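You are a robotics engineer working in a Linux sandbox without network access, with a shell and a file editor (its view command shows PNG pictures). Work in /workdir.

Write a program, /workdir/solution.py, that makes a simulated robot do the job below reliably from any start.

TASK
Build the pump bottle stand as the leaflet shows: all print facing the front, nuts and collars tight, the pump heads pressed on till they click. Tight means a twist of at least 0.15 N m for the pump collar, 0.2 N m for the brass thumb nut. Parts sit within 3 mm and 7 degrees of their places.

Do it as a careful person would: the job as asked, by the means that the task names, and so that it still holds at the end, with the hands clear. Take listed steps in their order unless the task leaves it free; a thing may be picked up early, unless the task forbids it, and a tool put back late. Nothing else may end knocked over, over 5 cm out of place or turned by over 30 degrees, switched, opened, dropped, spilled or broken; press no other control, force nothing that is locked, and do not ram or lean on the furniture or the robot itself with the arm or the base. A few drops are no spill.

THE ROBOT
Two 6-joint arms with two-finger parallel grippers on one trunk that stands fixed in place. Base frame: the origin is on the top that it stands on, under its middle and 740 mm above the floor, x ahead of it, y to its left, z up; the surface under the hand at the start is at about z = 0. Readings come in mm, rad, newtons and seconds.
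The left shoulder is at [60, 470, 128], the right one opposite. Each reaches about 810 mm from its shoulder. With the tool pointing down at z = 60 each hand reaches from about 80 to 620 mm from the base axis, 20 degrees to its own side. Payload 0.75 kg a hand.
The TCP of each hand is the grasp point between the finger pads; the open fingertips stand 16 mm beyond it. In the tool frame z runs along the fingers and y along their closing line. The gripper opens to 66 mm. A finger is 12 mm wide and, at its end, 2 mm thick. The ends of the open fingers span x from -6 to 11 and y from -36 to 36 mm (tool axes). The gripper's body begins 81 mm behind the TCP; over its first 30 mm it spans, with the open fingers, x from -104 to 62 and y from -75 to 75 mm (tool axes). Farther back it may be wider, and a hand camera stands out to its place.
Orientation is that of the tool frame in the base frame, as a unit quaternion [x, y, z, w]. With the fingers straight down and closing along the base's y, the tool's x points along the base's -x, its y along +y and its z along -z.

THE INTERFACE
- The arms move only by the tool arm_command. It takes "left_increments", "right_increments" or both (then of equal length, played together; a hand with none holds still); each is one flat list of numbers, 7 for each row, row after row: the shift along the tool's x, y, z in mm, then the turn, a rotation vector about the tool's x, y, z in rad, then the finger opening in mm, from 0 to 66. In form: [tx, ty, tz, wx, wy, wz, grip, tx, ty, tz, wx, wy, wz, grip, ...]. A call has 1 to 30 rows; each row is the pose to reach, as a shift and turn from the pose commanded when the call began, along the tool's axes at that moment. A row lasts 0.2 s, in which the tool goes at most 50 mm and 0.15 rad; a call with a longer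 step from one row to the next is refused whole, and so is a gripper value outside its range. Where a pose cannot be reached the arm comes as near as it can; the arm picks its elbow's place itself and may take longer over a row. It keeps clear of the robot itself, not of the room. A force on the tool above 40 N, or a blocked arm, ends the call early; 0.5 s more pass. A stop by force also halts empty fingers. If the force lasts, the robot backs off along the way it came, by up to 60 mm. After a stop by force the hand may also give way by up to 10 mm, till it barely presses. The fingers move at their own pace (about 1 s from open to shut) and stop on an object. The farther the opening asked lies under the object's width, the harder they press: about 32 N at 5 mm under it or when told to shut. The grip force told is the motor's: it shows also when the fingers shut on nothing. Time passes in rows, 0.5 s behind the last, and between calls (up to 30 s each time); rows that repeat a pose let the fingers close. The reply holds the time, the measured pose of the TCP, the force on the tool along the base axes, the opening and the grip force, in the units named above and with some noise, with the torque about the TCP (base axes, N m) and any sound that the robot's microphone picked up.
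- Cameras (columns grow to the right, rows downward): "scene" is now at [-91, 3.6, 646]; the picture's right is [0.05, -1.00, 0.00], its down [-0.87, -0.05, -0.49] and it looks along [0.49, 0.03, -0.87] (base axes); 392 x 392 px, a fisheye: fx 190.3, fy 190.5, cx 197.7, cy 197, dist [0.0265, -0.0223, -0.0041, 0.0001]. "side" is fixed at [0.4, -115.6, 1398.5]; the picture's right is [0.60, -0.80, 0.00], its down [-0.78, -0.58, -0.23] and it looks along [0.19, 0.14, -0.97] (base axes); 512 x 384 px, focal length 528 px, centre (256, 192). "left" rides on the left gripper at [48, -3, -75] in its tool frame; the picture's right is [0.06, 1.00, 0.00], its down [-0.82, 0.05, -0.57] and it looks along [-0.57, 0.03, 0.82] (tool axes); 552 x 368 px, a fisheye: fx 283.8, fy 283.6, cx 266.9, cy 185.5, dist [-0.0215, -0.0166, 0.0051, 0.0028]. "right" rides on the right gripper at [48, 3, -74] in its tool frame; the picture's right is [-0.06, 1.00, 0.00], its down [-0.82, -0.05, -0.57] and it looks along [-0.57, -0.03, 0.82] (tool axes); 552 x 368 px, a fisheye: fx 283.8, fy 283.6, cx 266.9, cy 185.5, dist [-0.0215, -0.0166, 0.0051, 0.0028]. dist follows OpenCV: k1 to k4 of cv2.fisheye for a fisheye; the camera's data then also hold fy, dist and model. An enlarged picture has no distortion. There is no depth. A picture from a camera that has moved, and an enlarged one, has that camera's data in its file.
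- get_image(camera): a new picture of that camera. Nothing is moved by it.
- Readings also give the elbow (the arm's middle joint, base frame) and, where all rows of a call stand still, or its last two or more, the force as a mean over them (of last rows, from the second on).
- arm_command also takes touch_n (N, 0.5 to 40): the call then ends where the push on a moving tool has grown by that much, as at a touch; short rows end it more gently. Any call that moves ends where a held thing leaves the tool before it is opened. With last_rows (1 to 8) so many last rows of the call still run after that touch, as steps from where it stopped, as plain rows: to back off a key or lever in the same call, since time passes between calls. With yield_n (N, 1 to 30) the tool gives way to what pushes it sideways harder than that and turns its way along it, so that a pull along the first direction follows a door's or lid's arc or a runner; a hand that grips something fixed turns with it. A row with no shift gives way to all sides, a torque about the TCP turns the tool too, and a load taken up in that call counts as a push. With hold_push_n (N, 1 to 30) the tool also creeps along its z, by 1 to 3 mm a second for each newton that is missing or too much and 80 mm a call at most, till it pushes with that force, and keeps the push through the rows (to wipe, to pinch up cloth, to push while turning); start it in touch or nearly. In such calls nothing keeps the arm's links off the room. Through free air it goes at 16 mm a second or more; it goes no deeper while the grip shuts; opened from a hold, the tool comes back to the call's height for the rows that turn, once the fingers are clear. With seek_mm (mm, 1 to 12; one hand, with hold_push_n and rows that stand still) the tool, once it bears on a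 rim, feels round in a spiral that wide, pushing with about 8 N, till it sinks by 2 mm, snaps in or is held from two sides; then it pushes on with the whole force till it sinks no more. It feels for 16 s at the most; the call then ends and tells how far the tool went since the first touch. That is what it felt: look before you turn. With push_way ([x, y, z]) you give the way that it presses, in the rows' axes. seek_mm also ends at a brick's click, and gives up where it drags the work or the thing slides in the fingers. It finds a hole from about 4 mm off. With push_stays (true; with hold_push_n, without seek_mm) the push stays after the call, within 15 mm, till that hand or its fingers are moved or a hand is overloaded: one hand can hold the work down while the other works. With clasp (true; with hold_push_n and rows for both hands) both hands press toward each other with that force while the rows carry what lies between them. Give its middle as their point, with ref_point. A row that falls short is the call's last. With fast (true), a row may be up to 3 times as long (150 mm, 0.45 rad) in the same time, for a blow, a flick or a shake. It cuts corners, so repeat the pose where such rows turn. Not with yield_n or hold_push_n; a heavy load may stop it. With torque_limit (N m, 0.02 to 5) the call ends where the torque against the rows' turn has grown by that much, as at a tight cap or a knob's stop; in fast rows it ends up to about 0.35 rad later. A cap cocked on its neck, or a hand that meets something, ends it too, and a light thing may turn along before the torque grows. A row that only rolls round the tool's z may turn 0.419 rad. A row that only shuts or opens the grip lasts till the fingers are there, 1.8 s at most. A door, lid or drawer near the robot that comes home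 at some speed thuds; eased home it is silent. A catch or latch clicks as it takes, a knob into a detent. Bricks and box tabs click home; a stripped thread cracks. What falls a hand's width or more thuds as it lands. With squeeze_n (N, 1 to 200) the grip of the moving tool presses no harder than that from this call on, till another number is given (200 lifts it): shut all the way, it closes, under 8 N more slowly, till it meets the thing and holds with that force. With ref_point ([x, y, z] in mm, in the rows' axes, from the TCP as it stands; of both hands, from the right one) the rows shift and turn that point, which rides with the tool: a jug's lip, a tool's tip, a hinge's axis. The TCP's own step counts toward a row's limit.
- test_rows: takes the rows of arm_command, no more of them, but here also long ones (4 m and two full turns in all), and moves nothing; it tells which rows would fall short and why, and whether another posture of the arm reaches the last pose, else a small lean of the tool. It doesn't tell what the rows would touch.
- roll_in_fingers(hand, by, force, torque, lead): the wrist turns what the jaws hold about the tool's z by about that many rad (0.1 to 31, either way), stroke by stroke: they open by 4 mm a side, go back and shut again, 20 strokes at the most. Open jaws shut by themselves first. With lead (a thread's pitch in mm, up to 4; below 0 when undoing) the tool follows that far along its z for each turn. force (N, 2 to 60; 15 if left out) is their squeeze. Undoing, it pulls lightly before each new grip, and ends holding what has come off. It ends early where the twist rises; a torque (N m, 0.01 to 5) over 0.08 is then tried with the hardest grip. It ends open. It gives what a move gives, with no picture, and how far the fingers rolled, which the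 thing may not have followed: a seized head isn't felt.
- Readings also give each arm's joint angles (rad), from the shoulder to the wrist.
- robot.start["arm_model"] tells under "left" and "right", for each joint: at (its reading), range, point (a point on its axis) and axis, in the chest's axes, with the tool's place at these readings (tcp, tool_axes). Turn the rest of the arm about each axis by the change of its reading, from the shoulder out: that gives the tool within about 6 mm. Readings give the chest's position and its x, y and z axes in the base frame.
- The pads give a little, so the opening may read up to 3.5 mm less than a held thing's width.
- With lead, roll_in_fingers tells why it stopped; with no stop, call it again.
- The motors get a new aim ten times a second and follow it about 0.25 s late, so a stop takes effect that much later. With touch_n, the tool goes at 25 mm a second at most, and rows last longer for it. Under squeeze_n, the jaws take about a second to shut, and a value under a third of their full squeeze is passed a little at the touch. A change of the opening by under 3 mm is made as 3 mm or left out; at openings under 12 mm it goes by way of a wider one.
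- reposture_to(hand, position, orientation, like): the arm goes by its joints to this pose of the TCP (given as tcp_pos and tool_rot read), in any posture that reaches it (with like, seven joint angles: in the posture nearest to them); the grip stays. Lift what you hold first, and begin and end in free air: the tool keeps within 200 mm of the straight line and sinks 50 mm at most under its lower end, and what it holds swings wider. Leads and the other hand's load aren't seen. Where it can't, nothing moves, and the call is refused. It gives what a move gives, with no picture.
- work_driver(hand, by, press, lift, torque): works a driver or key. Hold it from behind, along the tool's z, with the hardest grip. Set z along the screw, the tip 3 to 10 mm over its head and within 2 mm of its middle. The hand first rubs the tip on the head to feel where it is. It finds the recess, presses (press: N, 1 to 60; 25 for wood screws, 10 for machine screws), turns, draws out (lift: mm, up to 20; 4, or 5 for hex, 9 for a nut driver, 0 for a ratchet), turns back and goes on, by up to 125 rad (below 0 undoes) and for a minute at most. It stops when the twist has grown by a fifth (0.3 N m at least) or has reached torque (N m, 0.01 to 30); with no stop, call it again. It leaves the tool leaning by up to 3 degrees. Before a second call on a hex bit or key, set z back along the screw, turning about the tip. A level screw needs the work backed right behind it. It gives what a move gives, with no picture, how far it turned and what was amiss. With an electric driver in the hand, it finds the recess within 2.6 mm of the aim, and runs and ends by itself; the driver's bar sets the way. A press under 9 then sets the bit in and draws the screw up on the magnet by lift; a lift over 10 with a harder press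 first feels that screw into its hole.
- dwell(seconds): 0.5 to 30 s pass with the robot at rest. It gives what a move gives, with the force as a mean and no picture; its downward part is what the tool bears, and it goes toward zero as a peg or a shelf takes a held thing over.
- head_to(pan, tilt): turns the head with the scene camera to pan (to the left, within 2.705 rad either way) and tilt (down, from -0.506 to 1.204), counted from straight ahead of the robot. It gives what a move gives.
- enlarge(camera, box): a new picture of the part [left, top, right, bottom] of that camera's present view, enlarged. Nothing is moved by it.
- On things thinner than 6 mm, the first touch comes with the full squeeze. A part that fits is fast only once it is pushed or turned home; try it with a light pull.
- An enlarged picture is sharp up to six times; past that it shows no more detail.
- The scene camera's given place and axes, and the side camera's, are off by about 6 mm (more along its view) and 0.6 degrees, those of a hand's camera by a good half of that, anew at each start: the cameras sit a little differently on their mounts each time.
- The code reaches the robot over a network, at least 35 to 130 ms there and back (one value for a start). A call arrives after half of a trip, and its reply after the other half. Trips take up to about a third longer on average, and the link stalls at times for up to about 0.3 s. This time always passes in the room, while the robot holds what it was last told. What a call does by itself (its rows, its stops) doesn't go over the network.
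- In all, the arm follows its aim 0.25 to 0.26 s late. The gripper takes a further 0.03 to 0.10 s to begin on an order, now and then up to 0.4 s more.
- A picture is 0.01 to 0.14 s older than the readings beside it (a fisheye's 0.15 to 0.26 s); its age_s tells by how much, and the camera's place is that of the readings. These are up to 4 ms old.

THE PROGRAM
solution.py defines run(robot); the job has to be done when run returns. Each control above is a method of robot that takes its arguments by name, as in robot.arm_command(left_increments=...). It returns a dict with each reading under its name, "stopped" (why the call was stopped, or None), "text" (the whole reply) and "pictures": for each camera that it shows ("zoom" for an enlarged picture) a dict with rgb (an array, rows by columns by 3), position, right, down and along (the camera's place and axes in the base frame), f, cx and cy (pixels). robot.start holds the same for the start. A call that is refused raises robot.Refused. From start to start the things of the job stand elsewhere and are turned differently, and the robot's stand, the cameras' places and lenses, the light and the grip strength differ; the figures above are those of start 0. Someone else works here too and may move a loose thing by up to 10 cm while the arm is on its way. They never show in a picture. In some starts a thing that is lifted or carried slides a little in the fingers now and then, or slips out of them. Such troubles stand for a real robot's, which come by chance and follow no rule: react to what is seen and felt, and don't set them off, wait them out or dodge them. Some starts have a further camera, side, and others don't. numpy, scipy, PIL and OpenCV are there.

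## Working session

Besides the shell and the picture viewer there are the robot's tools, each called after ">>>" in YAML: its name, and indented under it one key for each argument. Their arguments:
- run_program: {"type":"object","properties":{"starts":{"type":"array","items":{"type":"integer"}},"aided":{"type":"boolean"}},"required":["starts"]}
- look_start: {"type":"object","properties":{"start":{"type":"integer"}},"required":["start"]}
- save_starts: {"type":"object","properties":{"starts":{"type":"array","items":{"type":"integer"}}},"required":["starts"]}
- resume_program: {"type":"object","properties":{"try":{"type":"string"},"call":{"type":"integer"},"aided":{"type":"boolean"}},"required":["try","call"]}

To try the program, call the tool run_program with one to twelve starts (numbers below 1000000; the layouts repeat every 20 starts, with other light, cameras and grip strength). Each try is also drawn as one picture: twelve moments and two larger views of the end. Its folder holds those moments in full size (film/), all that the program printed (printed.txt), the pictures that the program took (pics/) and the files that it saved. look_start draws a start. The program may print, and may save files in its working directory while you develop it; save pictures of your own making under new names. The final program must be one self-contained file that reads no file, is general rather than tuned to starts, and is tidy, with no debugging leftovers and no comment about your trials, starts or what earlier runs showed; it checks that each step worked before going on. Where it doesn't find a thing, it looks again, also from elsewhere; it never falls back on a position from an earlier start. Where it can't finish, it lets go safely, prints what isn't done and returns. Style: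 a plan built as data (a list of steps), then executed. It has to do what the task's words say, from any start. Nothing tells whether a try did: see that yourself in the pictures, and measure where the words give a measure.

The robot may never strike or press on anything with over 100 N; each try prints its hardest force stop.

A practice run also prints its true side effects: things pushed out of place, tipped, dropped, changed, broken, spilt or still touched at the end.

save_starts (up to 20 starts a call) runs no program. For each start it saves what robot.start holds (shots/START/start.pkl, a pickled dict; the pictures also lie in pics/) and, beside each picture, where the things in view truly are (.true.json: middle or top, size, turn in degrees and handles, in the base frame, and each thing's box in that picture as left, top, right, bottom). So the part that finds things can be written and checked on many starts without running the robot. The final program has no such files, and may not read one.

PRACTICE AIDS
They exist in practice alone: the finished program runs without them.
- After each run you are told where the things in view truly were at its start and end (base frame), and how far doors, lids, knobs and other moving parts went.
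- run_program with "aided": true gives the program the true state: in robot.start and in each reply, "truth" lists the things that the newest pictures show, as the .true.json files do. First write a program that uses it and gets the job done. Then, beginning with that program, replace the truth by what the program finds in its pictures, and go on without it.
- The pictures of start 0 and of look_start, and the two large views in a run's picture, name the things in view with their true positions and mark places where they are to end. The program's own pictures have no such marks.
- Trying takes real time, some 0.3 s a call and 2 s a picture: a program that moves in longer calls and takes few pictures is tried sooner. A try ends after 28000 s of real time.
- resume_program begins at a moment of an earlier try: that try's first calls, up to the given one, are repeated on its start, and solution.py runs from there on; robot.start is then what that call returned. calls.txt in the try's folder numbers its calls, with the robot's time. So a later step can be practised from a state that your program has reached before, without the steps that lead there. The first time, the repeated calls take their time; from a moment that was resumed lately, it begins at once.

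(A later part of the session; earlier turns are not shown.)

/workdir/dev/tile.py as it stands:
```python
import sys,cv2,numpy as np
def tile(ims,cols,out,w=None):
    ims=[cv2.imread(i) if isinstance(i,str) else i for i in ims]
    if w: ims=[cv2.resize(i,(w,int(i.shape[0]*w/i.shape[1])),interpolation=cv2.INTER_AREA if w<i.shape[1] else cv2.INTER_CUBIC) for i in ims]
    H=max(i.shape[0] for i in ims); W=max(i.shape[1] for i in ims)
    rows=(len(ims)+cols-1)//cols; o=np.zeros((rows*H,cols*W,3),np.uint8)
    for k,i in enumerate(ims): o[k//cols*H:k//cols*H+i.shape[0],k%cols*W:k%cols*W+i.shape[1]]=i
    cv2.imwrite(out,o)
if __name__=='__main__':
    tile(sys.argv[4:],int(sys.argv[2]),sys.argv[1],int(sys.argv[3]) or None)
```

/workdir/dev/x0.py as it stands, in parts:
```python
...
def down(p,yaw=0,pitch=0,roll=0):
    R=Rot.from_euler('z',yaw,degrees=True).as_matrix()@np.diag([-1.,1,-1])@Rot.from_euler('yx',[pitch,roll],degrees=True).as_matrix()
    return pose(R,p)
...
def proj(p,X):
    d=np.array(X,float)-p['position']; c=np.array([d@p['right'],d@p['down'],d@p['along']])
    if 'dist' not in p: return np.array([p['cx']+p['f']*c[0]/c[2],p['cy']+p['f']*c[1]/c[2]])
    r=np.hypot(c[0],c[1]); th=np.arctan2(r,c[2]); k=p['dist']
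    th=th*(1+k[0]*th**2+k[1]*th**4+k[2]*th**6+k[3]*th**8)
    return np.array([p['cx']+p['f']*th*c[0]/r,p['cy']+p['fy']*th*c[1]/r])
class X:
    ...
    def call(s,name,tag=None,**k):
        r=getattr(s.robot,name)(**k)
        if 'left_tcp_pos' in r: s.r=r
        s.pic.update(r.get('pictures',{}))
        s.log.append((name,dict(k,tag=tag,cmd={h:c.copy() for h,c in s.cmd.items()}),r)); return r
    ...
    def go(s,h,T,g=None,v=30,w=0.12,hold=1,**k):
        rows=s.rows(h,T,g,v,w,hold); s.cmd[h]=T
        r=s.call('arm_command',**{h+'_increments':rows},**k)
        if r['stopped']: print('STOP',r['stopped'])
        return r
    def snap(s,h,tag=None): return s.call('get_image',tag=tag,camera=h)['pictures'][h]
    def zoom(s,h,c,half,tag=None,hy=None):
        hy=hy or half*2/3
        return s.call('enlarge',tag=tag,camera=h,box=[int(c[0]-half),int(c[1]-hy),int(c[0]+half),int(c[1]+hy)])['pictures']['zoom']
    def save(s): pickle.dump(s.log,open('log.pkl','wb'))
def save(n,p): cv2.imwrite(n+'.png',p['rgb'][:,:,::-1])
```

View /workdir/pics/t.png

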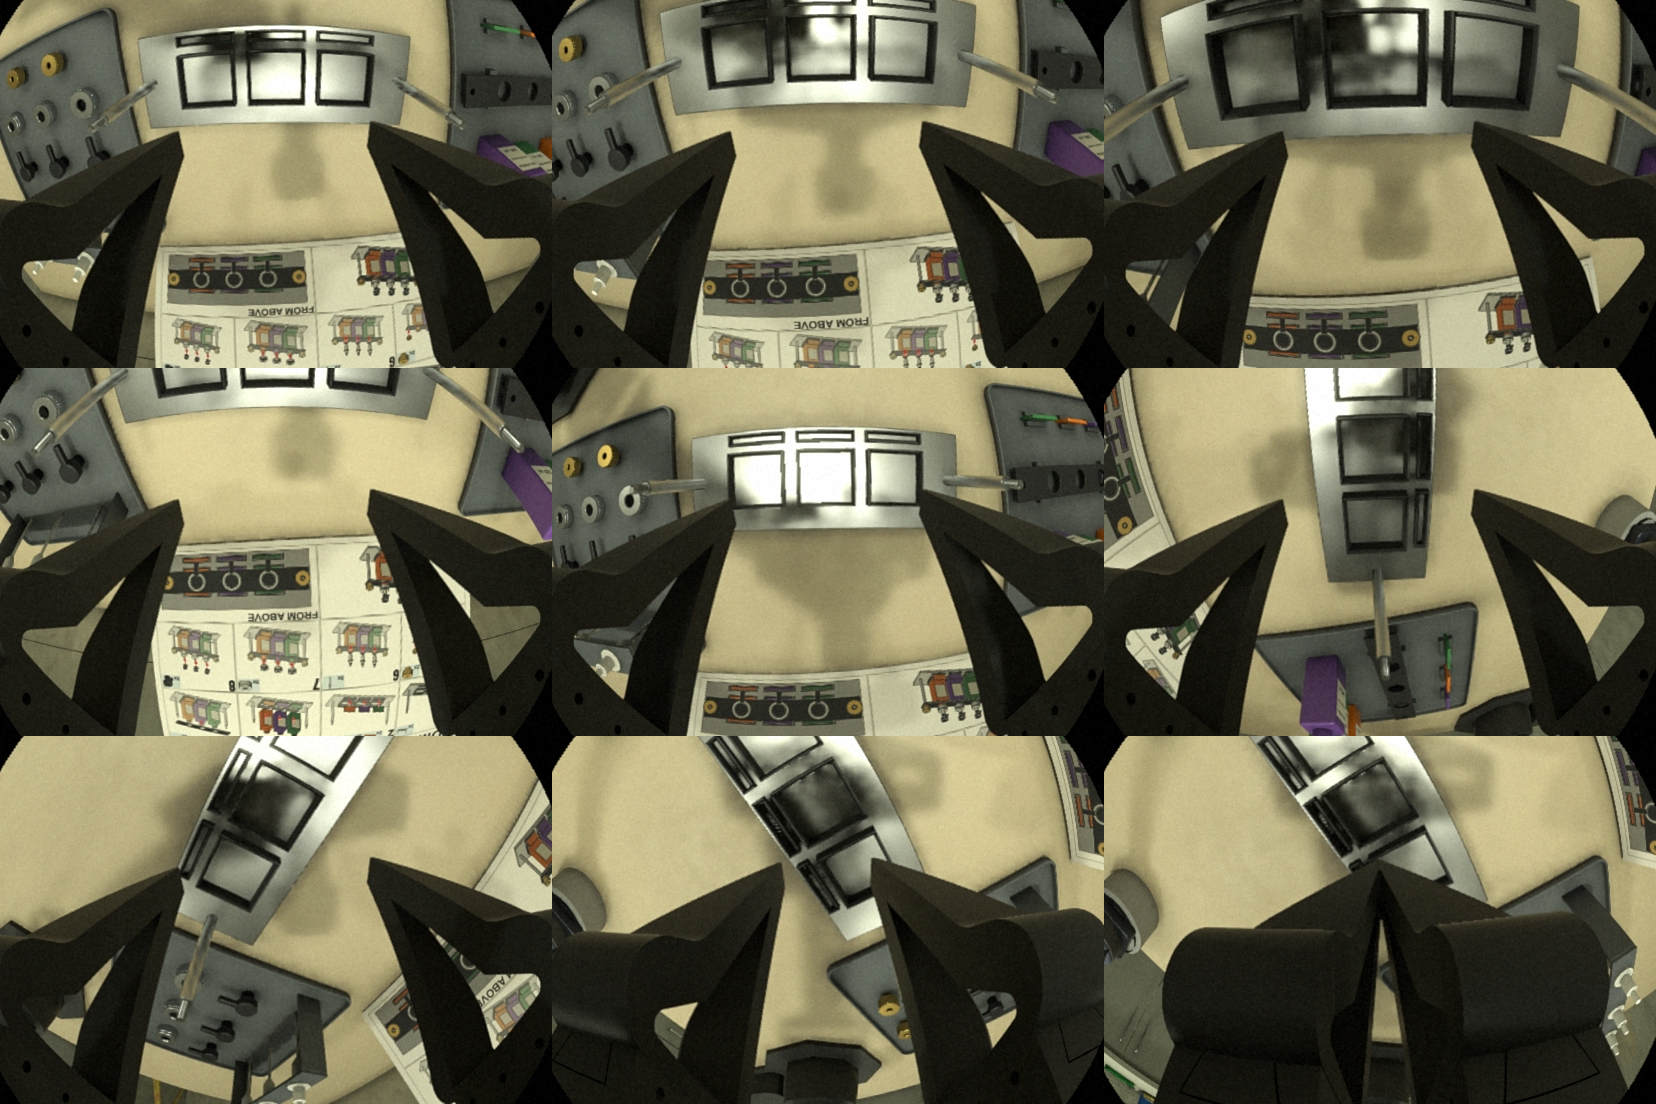

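View /workdir/runs/003_start2/z2.png

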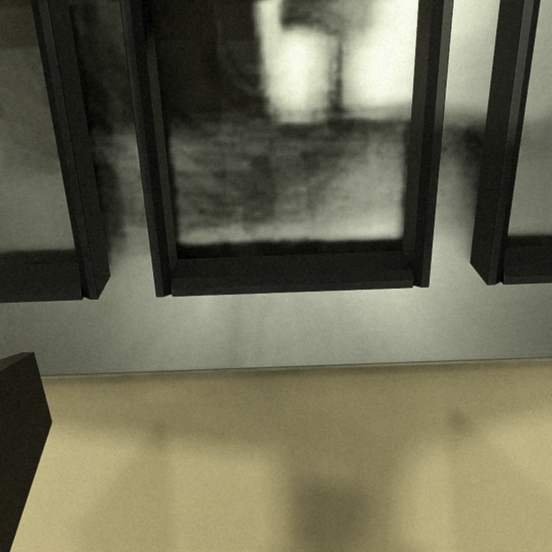

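```bash
cd /workdir; cat > solution.py <<'E'
import sys; sys.path.insert(0,'/workdir/dev')
from x0 import *
def run(robot):
    x=X(robot)
    def shot(h,name,P,size,full=False):
        p=x.pic[h]; c=proj(p,P); d=np.linalg.norm(np.array(P)-p['position'])
        half=max(46,size/d*284)
        c=np.clip(c,[half,half],[552-half,368-half])
        save(name,x.zoom(h,c,half,tag=name,hy=half))
    def view(h,name,T,g=66):
        x.go(h,T,g=g,hold=3); save(name,x.snap(h,tag=name))
    try:
        x.go('left',down([300,300,280])); x.go('right',down([300,-330,280]))
        h='right'
        view(h,'a0',down([330,-370,150]))
        view(h,'a1',down([290,-335,75])); shot(h,'nut_top',[250,-335,15],25); shot(h,'col_top',[305,-370,15],30)
        view(h,'a2',down([185,-335,45])); shot(h,'nut_side',[250,-335,12],25); shot(h,'col_side',[305,-300,12],25)
        x.go(h,down([200,-335,120]))
        view(h,'a3',down([360,-335,75])); shot(h,'head_top',[370,-300,20],35); shot(h,'body_side',[440,-300,110],45); shot(h,'body_side2',[440,-370,40],45)
        x.go(h,down([340,-335,190]))
        view(h,'a4',down([450,-370,185])); shot(h,'body_top',[440,-370,125],30)
        view(h,'a5',down([380,-370,160],0,-15)); shot(h,'body_obl',[440,-370,120],30)
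        x.go(h,down([340,-335,200]))
        view(h,'a6',down([310,-215,165])); shot(h,'post_top',[300,-214,120],25)
        x.go(h,down([240,-215,165]))
        view(h,'a7',down([215,-215,110])); shot(h,'post_side',[300,-214,115],25)
        x.go(h,down([215,-96,110]))
        view(h,'a8',down([290,-96,55])); shot(h,'slot_top',[272,-94,12],35)
        view(h,'a9',down([200,-96,40])); shot(h,'slot_side',[272,-94,12],35)
        x.go(h,down([215,-96,110]))
        x.go(h,down([290,-96,180]))
        view(h,'a10',down([290,-96,180],90))
        view(h,'a11',down([275,-110,60],90)); shot(h,'slot_end',[272,-94,12],30)
        x.go(h,down([290,-96,200],90))
        x.go(h,down([290,-330,250],0))
        h='left'
        view(h,'b0',down([310,232,180]))
        view(h,'b1',down([240,223,80])); shot(h,'sign_top',[223,223,20],35); shot(h,'bar_mid',[297,232,20],45)
        view(h,'b2',down([165,215,45])); shot(h,'sign_side',[223,223,17],35); shot(h,'bar_side',[290,160,15],35)
        x.go(h,down([200,223,120]))
        view(h,'b3',down([315,125,70])); shot(h,'bar_end',[311,115,20],25)
        x.go(h,down([300,223,150]))
        view(h,'b4',down([310,240,120])); shot(h,'bot_side',[396,245,105],35)
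        x.go(h,down([310,240,180]))
        view(h,'b5',down([400,245,175])); shot(h,'bot_top',[396,245,122],35)
        x.go(h,down([310,240,180]))
        view(h,'b6',down([225,205,70],80)); shot(h,'sign_end',[223,223,17],30)
        x.go(h,down([310,240,220],0))
    finally: x.save()
E
```

```text
(no output)
```

>>> run_program:
  starts: [2]

```text
start 2: the program ran to its end; ended at 78 s after 76 calls; force stops 0; side effects: none; picture: runs/004_start2/film.png
truly, at the start (base frame, mm): bottle stand middle [307.0, -96.0, 62.0], turned -93.0 degrees; shampoo bottle middle [396.0, 245.0, 65.0], turned -83.0 degrees; shampoo sign middle [232.0, 153.0, 17.0], turned -83.0 degrees; pump body middle [440.0, -300.0, 72.0], turned -90.0 degrees; conditioner bottle middle [389.0, 177.0, 65.0], turned -83.0 degrees; conditioner sign middle [214.0, 292.0, 17.0], turned -83.0 degrees; pump body middle [440.0, -370.0, 72.0], turned -90.0 degrees; body wash bottle middle [386.0, 328.0, 65.0], turned -83.0 degrees; body wash sign middle [223.0, 223.0, 17.0], turned -83.0 degrees; pump body middle [440.0, -440.0, 72.0], turned -90.0 degrees; locking bar middle [297.0, 232.0, 18.0], turned -83.0 degrees; pump collar middle [305.0, -300.0, 13.0], turned -90.0 degrees; pump head middle [364.0, -300.0, 17.0], turned -90.0 degrees; pump collar middle [305.0, -370.0, 13.0], turned -90.0 degrees; pump head middle [364.0, -370.0, 17.0], turned -90.0 degrees; pump collar middle [305.0, -440.0, 13.0], turned -90.0 degrees
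truly, at the end (base frame, mm): bottle stand middle [307.0, -96.0, 62.0], turned -93.0 degrees; shampoo bottle middle [396.0, 245.0, 65.0], turned -83.0 degrees; shampoo sign middle [232.0, 153.0, 17.0], turned -83.0 degrees; pump body middle [440.0, -300.0, 72.0], turned -90.0 degrees; conditioner bottle middle [389.0, 177.0, 65.0], turned -83.0 degrees; conditioner sign middle [214.0, 292.0, 17.0], turned -83.0 degrees; pump body middle [440.0, -370.0, 72.0], turned -90.0 degrees; body wash bottle middle [386.0, 328.0, 65.0], turned -83.0 degrees; body wash sign middle [223.0, 223.0, 17.0], turned -83.0 degrees; pump body middle [440.0, -440.0, 72.0], turned -90.0 degrees; locking bar middle [297.0, 232.0, 18.0], turned -83.0 degrees; pump collar middle [305.0, -300.0, 13.0], turned -90.0 degrees; pump head middle [364.0, -300.0, 17.0], turned -90.0 degrees; pump collar middle [305.0, -370.0, 13.0], turned -90.0 degrees; pump head middle [364.0, -370.0, 17.0], turned -90.0 degrees; pump collar middle [305.0, -440.0, 13.0], turned -90.0 degrees
```

```bash
cd /workdir; cd runs/004*; cat printed.txt; python3 ../../dev/tile.py ../../pics/t.png 4 0 nut_top.png nut_side.png col_top.png col_side.png head_top.png body_side.png body_side2.png body_top.png body_obl.png post_top.png post_side.png slot_top.png;  python3 ../../dev/tile.py ../../pics/t2.png 4 0 slot_side.png slot_end.png sign_top.png sign_side.png sign_end.png bar_mid.png bar_side.png bar_end.png bot_side.png bot_top.png a0.png b0.png
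```

```text
(no output)
```

View /workdir/pics/t.png

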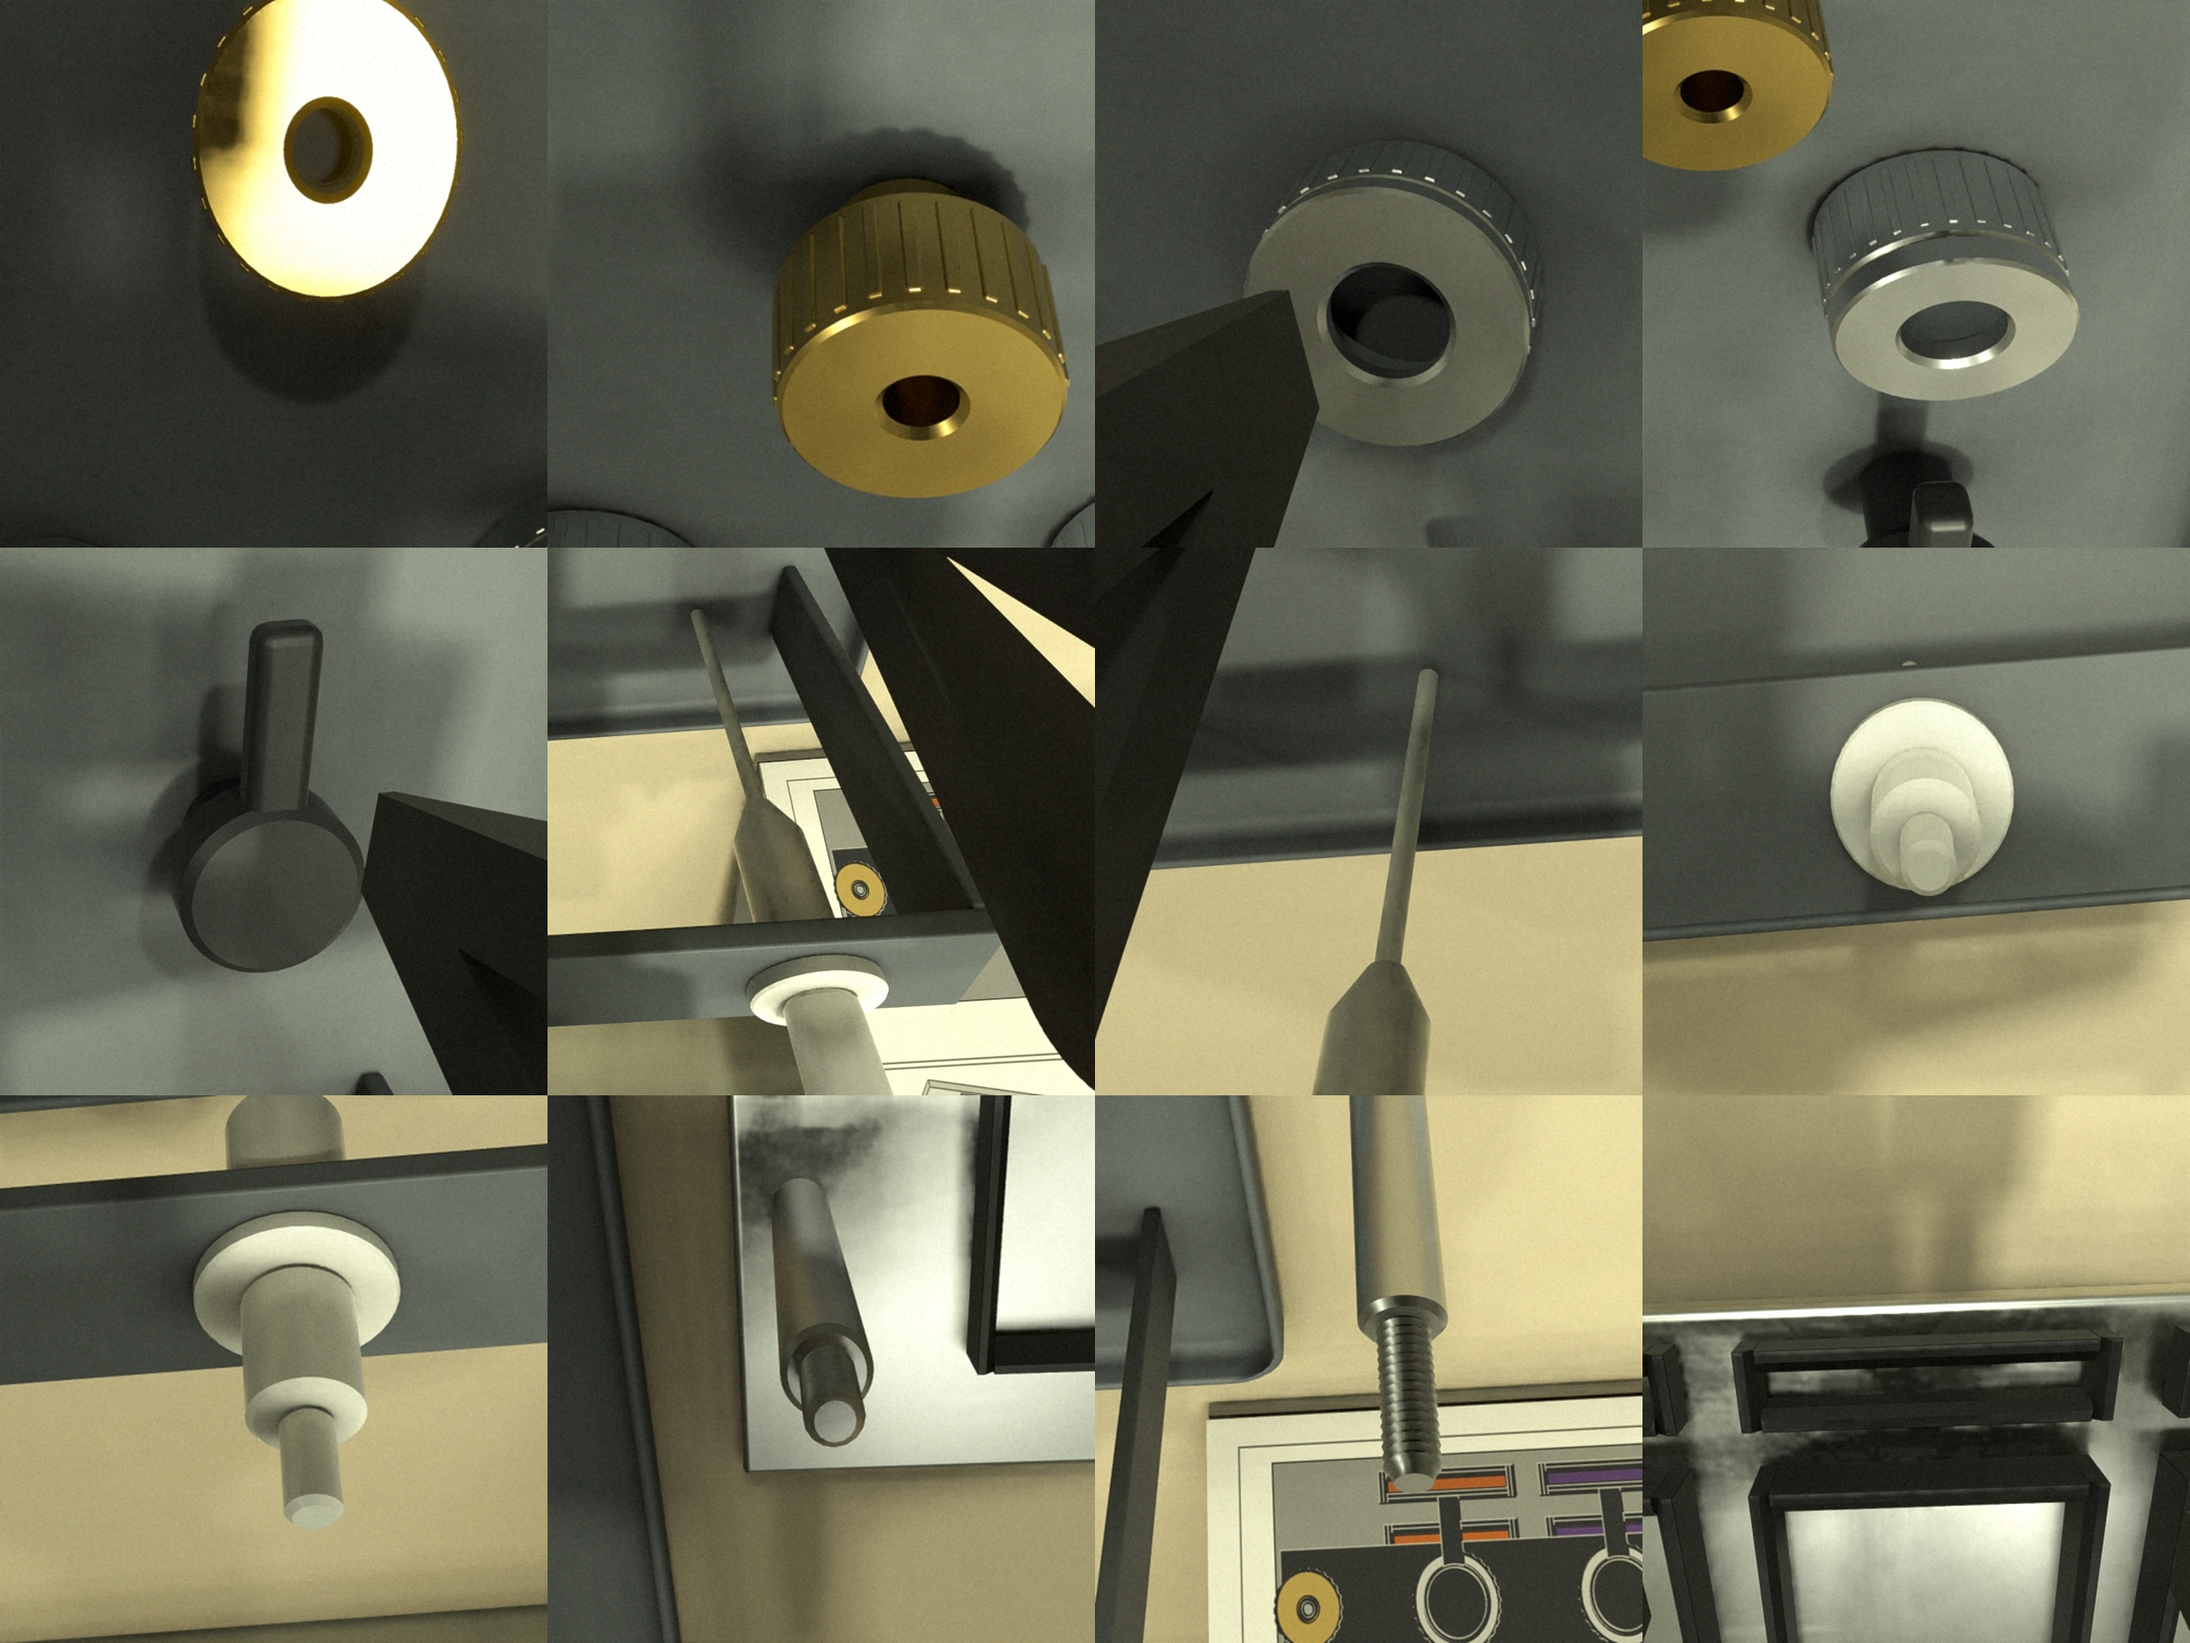

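View /workdir/pics/t2.png

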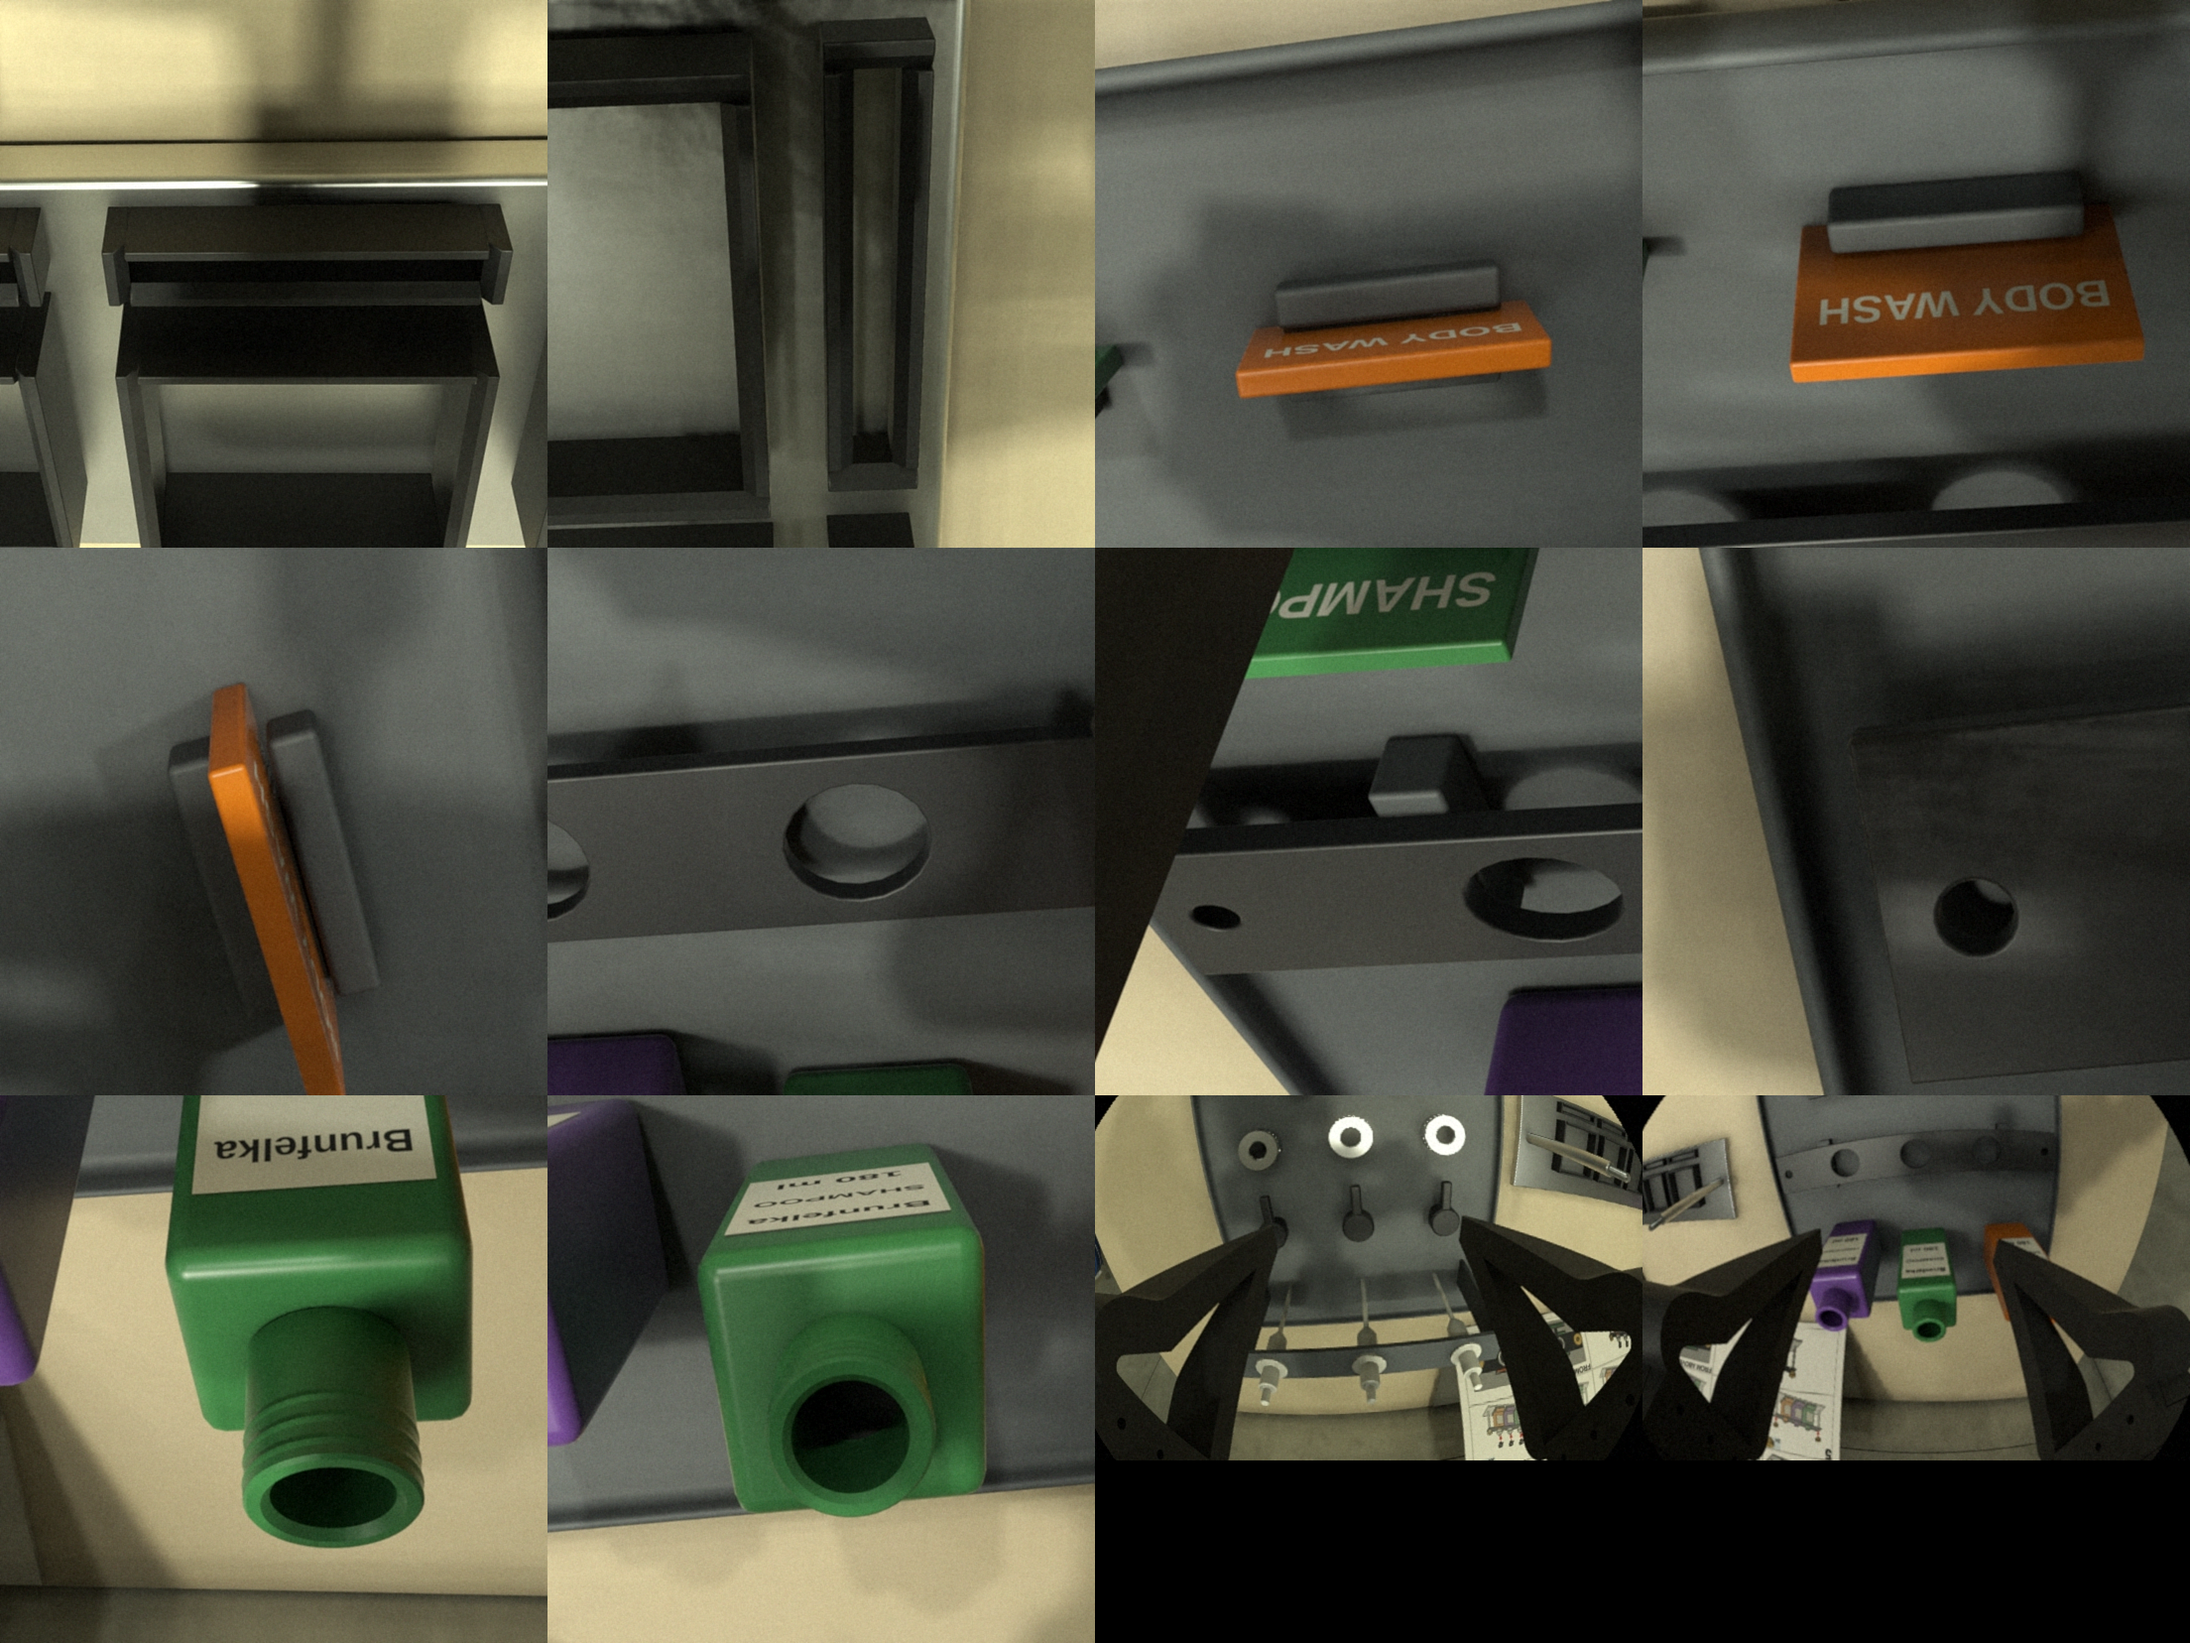

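```bash
cd /workdir; cat > solution.py <<'E'
import sys; sys.path.insert(0,'/workdir/dev')
from x0 import *
def run(robot):
    x=X(robot)
    st=[t for t in robot.start['truth'] if t['name']=='bottle stand'][0]
    C=np.array(st['centre']); 
    rng=np.random.default_rng(1)
    def view(h,name,T,g=66):
        x.go(h,T,g=g,hold=3); return x.snap(h,tag=name)
    try:
        x.go('left',down([280,350,280])); x.go('right',down([280,-380,280]))
        for h,sg in (('left',1),('right',-1)):
            x.go(h,down([C[0],C[1],230]))
            # fingers at several openings
            x.go(h,down([150,sg*200,200]))
            for g in (66,44,24,10,0):
                x.go(h,down([150,sg*200,200]),g=g,hold=6); x.snap(h,tag=f'f{g}')
                x.zoom(h,(276,184),138,tag=f'fz{g}',hy=138)
            x.go(h,down([C[0],C[1],230]),g=66)
            yaws=[0,-50,-100,-150,-200,-150,-100,-50,0,50,100,50] 
            for yw in yaws:
                view(h,'roll',down([C[0],C[1],170],sg*yw))
            for k in range(22):
                yw=sg*rng.uniform(-110,70); z=rng.uniform(150,260)
                off=Rot.from_euler('z',yw,degrees=True).apply([rng.uniform(-110,0),rng.uniform(-70,70),0])
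                p=C+off; p[2]=z
                view(h,'rand',down(p,yw,rng.uniform(-12,12),rng.uniform(-12,12)))
            x.go(h,down([C[0],C[1],230],0))
            for z in (120,80,50,80): view(h,'low',down([C[0]-10,C[1],z],0))
            x.go(h,down([C[0],C[1],230],0))
            x.go(h,down([280,sg*380,280]))
        x.call('head_to',pan=0,tilt=0.7)
        for yw in (0,90,-90):
            x.go('left',down([250,0,330],yw),hold=3); p=x.snap('scene'); c=proj(p,[250,0,420]); save(f'grip{yw}',x.zoom('scene',c,70,hy=70))
    finally: x.save()
E
```

```text
(no output)
```

>>> run_program:
  starts: [3,7]
  aided: true

```text
start 3: the program ran to its end; ended at 301 s after 206 calls; force stops 1, the hardest at 47 N; side effects: none; picture: runs/005_start3/film.png
truly, at the start (base frame, mm): bottle stand middle [258.0, 15.0, 62.0], turned -86.0 degrees; shampoo bottle middle [383.0, 330.0, 65.0], turned -91.0 degrees; shampoo sign middle [207.0, 263.0, 17.0], turned -91.0 degrees; pump body middle [390.0, -200.0, 72.0], turned -90.0 degrees; conditioner bottle middle [382.0, 246.0, 65.0], turned -91.0 degrees; conditioner sign middle [209.0, 403.0, 17.0], turned -91.0 degrees; pump body middle [390.0, -270.0, 72.0], turned -90.0 degrees; body wash bottle middle [385.0, 414.0, 65.0], turned -91.0 degrees; body wash sign middle [208.0, 333.0, 17.0], turned -91.0 degrees; pump body middle [390.0, -340.0, 72.0], turned -90.0 degrees; locking bar middle [283.0, 332.0, 18.0], turned -91.0 degrees; pump collar middle [255.0, -200.0, 13.0], turned -90.0 degrees; pump head middle [314.0, -200.0, 17.0], turned -90.0 degrees; pump collar middle [255.0, -270.0, 13.0], turned -90.0 degrees; pump head middle [314.0, -270.0, 17.0], turned -90.0 degrees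; pump collar middle [255.0, -340.0, 13.0], turned -90.0 degrees
truly, at the end (base frame, mm): bottle stand middle [257.0, 12.0, 62.0], turned -88.0 degrees; shampoo bottle middle [383.0, 330.0, 65.0], turned -91.0 degrees; shampoo sign middle [207.0, 263.0, 17.0], turned -91.0 degrees; pump body middle [390.0, -200.0, 72.0], turned -90.0 degrees; conditioner bottle middle [382.0, 246.0, 65.0], turned -91.0 degrees; conditioner sign middle [209.0, 403.0, 17.0], turned -91.0 degrees; pump body middle [390.0, -270.0, 72.0], turned -90.0 degrees; body wash bottle middle [385.0, 414.0, 65.0], turned -91.0 degrees; body wash sign middle [208.0, 333.0, 17.0], turned -91.0 degrees; pump body middle [390.0, -340.0, 72.0], turned -90.0 degrees; locking bar middle [283.0, 332.0, 18.0], turned -91.0 degrees; pump collar middle [255.0, -200.0, 13.0], turned -90.0 degrees; pump head middle [314.0, -200.0, 17.0], turned -90.0 degrees; pump collar middle [255.0, -270.0, 13.0], turned -90.0 degrees; pump head middle [314.0, -270.0, 17.0], turned -90.0 degrees; pump collar middle [255.0, -340.0, 13.0], turned -90.0 degrees
STOP stopped in row 3 (right hand): the force on the tool passed its limit at 47 N (the readings are from after the stop); the commanded pose is now the measured one

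start 7: the program ran to its end; ended at 315 s after 206 calls; force stops 0; side effects: none; picture: runs/005_start7/film.png
truly, at the start (base frame, mm): bottle stand middle [334.0, 21.0, 62.0], turned -79.0 degrees; shampoo bottle middle [408.0, 325.0, 65.0], turned -93.0 degrees; shampoo sign middle [229.0, 265.0, 17.0], turned -93.0 degrees; pump body middle [440.0, -200.0, 72.0], turned -90.0 degrees; conditioner bottle middle [403.0, 241.0, 65.0], turned -93.0 degrees; conditioner sign middle [237.0, 405.0, 17.0], turned -93.0 degrees; pump body middle [440.0, -270.0, 72.0], turned -90.0 degrees; body wash bottle middle [413.0, 409.0, 65.0], turned -93.0 degrees; body wash sign middle [233.0, 335.0, 17.0], turned -93.0 degrees; pump body middle [440.0, -340.0, 72.0], turned -90.0 degrees; locking bar middle [308.0, 331.0, 18.0], turned -93.0 degrees; pump collar middle [305.0, -200.0, 13.0], turned -90.0 degrees; pump head middle [364.0, -200.0, 17.0], turned -90.0 degrees; pump collar middle [305.0, -270.0, 13.0], turned -90.0 degrees; pump head middle [364.0, -270.0, 17.0], turned -90.0 degrees; pump collar middle [305.0, -340.0, 13.0], turned -90.0 degrees
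truly, at the end (base frame, mm): bottle stand middle [341.0, 17.0, 62.0], turned -75.0 degrees; shampoo bottle middle [408.0, 325.0, 65.0], turned -93.0 degrees; shampoo sign middle [229.0, 265.0, 17.0], turned -93.0 degrees; pump body middle [440.0, -200.0, 72.0], turned -90.0 degrees; conditioner bottle middle [403.0, 241.0, 65.0], turned -93.0 degrees; conditioner sign middle [237.0, 405.0, 17.0], turned -93.0 degrees; pump body middle [440.0, -270.0, 72.0], turned -90.0 degrees; body wash bottle middle [413.0, 409.0, 65.0], turned -93.0 degrees; body wash sign middle [233.0, 335.0, 17.0], turned -93.0 degrees; pump body middle [440.0, -340.0, 72.0], turned -90.0 degrees; locking bar middle [308.0, 331.0, 18.0], turned -93.0 degrees; pump collar middle [305.0, -200.0, 13.0], turned -90.0 degrees; pump head middle [364.0, -200.0, 17.0], turned -90.0 degrees; pump collar middle [305.0, -270.0, 13.0], turned -90.0 degrees; pump head middle [364.0, -270.0, 17.0], turned -90.0 degrees; pump collar middle [305.0, -340.0, 13.0], turned -90.0 degrees
```

```bash
cd /workdir; ls runs; cd runs/005*; cat printed.txt; python3 ../../dev/tile.py ../../pics/t.png 3 520 grip0.png grip90.png grip-90.png
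```

```text
002_start2
003_start2
004_start2
005_start3
005_start7bash: cd: too many arguments
cat: printed.txt: No such file or directory
python3.13: can't open file '/workdir/../../dev/tile.py': [Errno 2] No such file or directory
```

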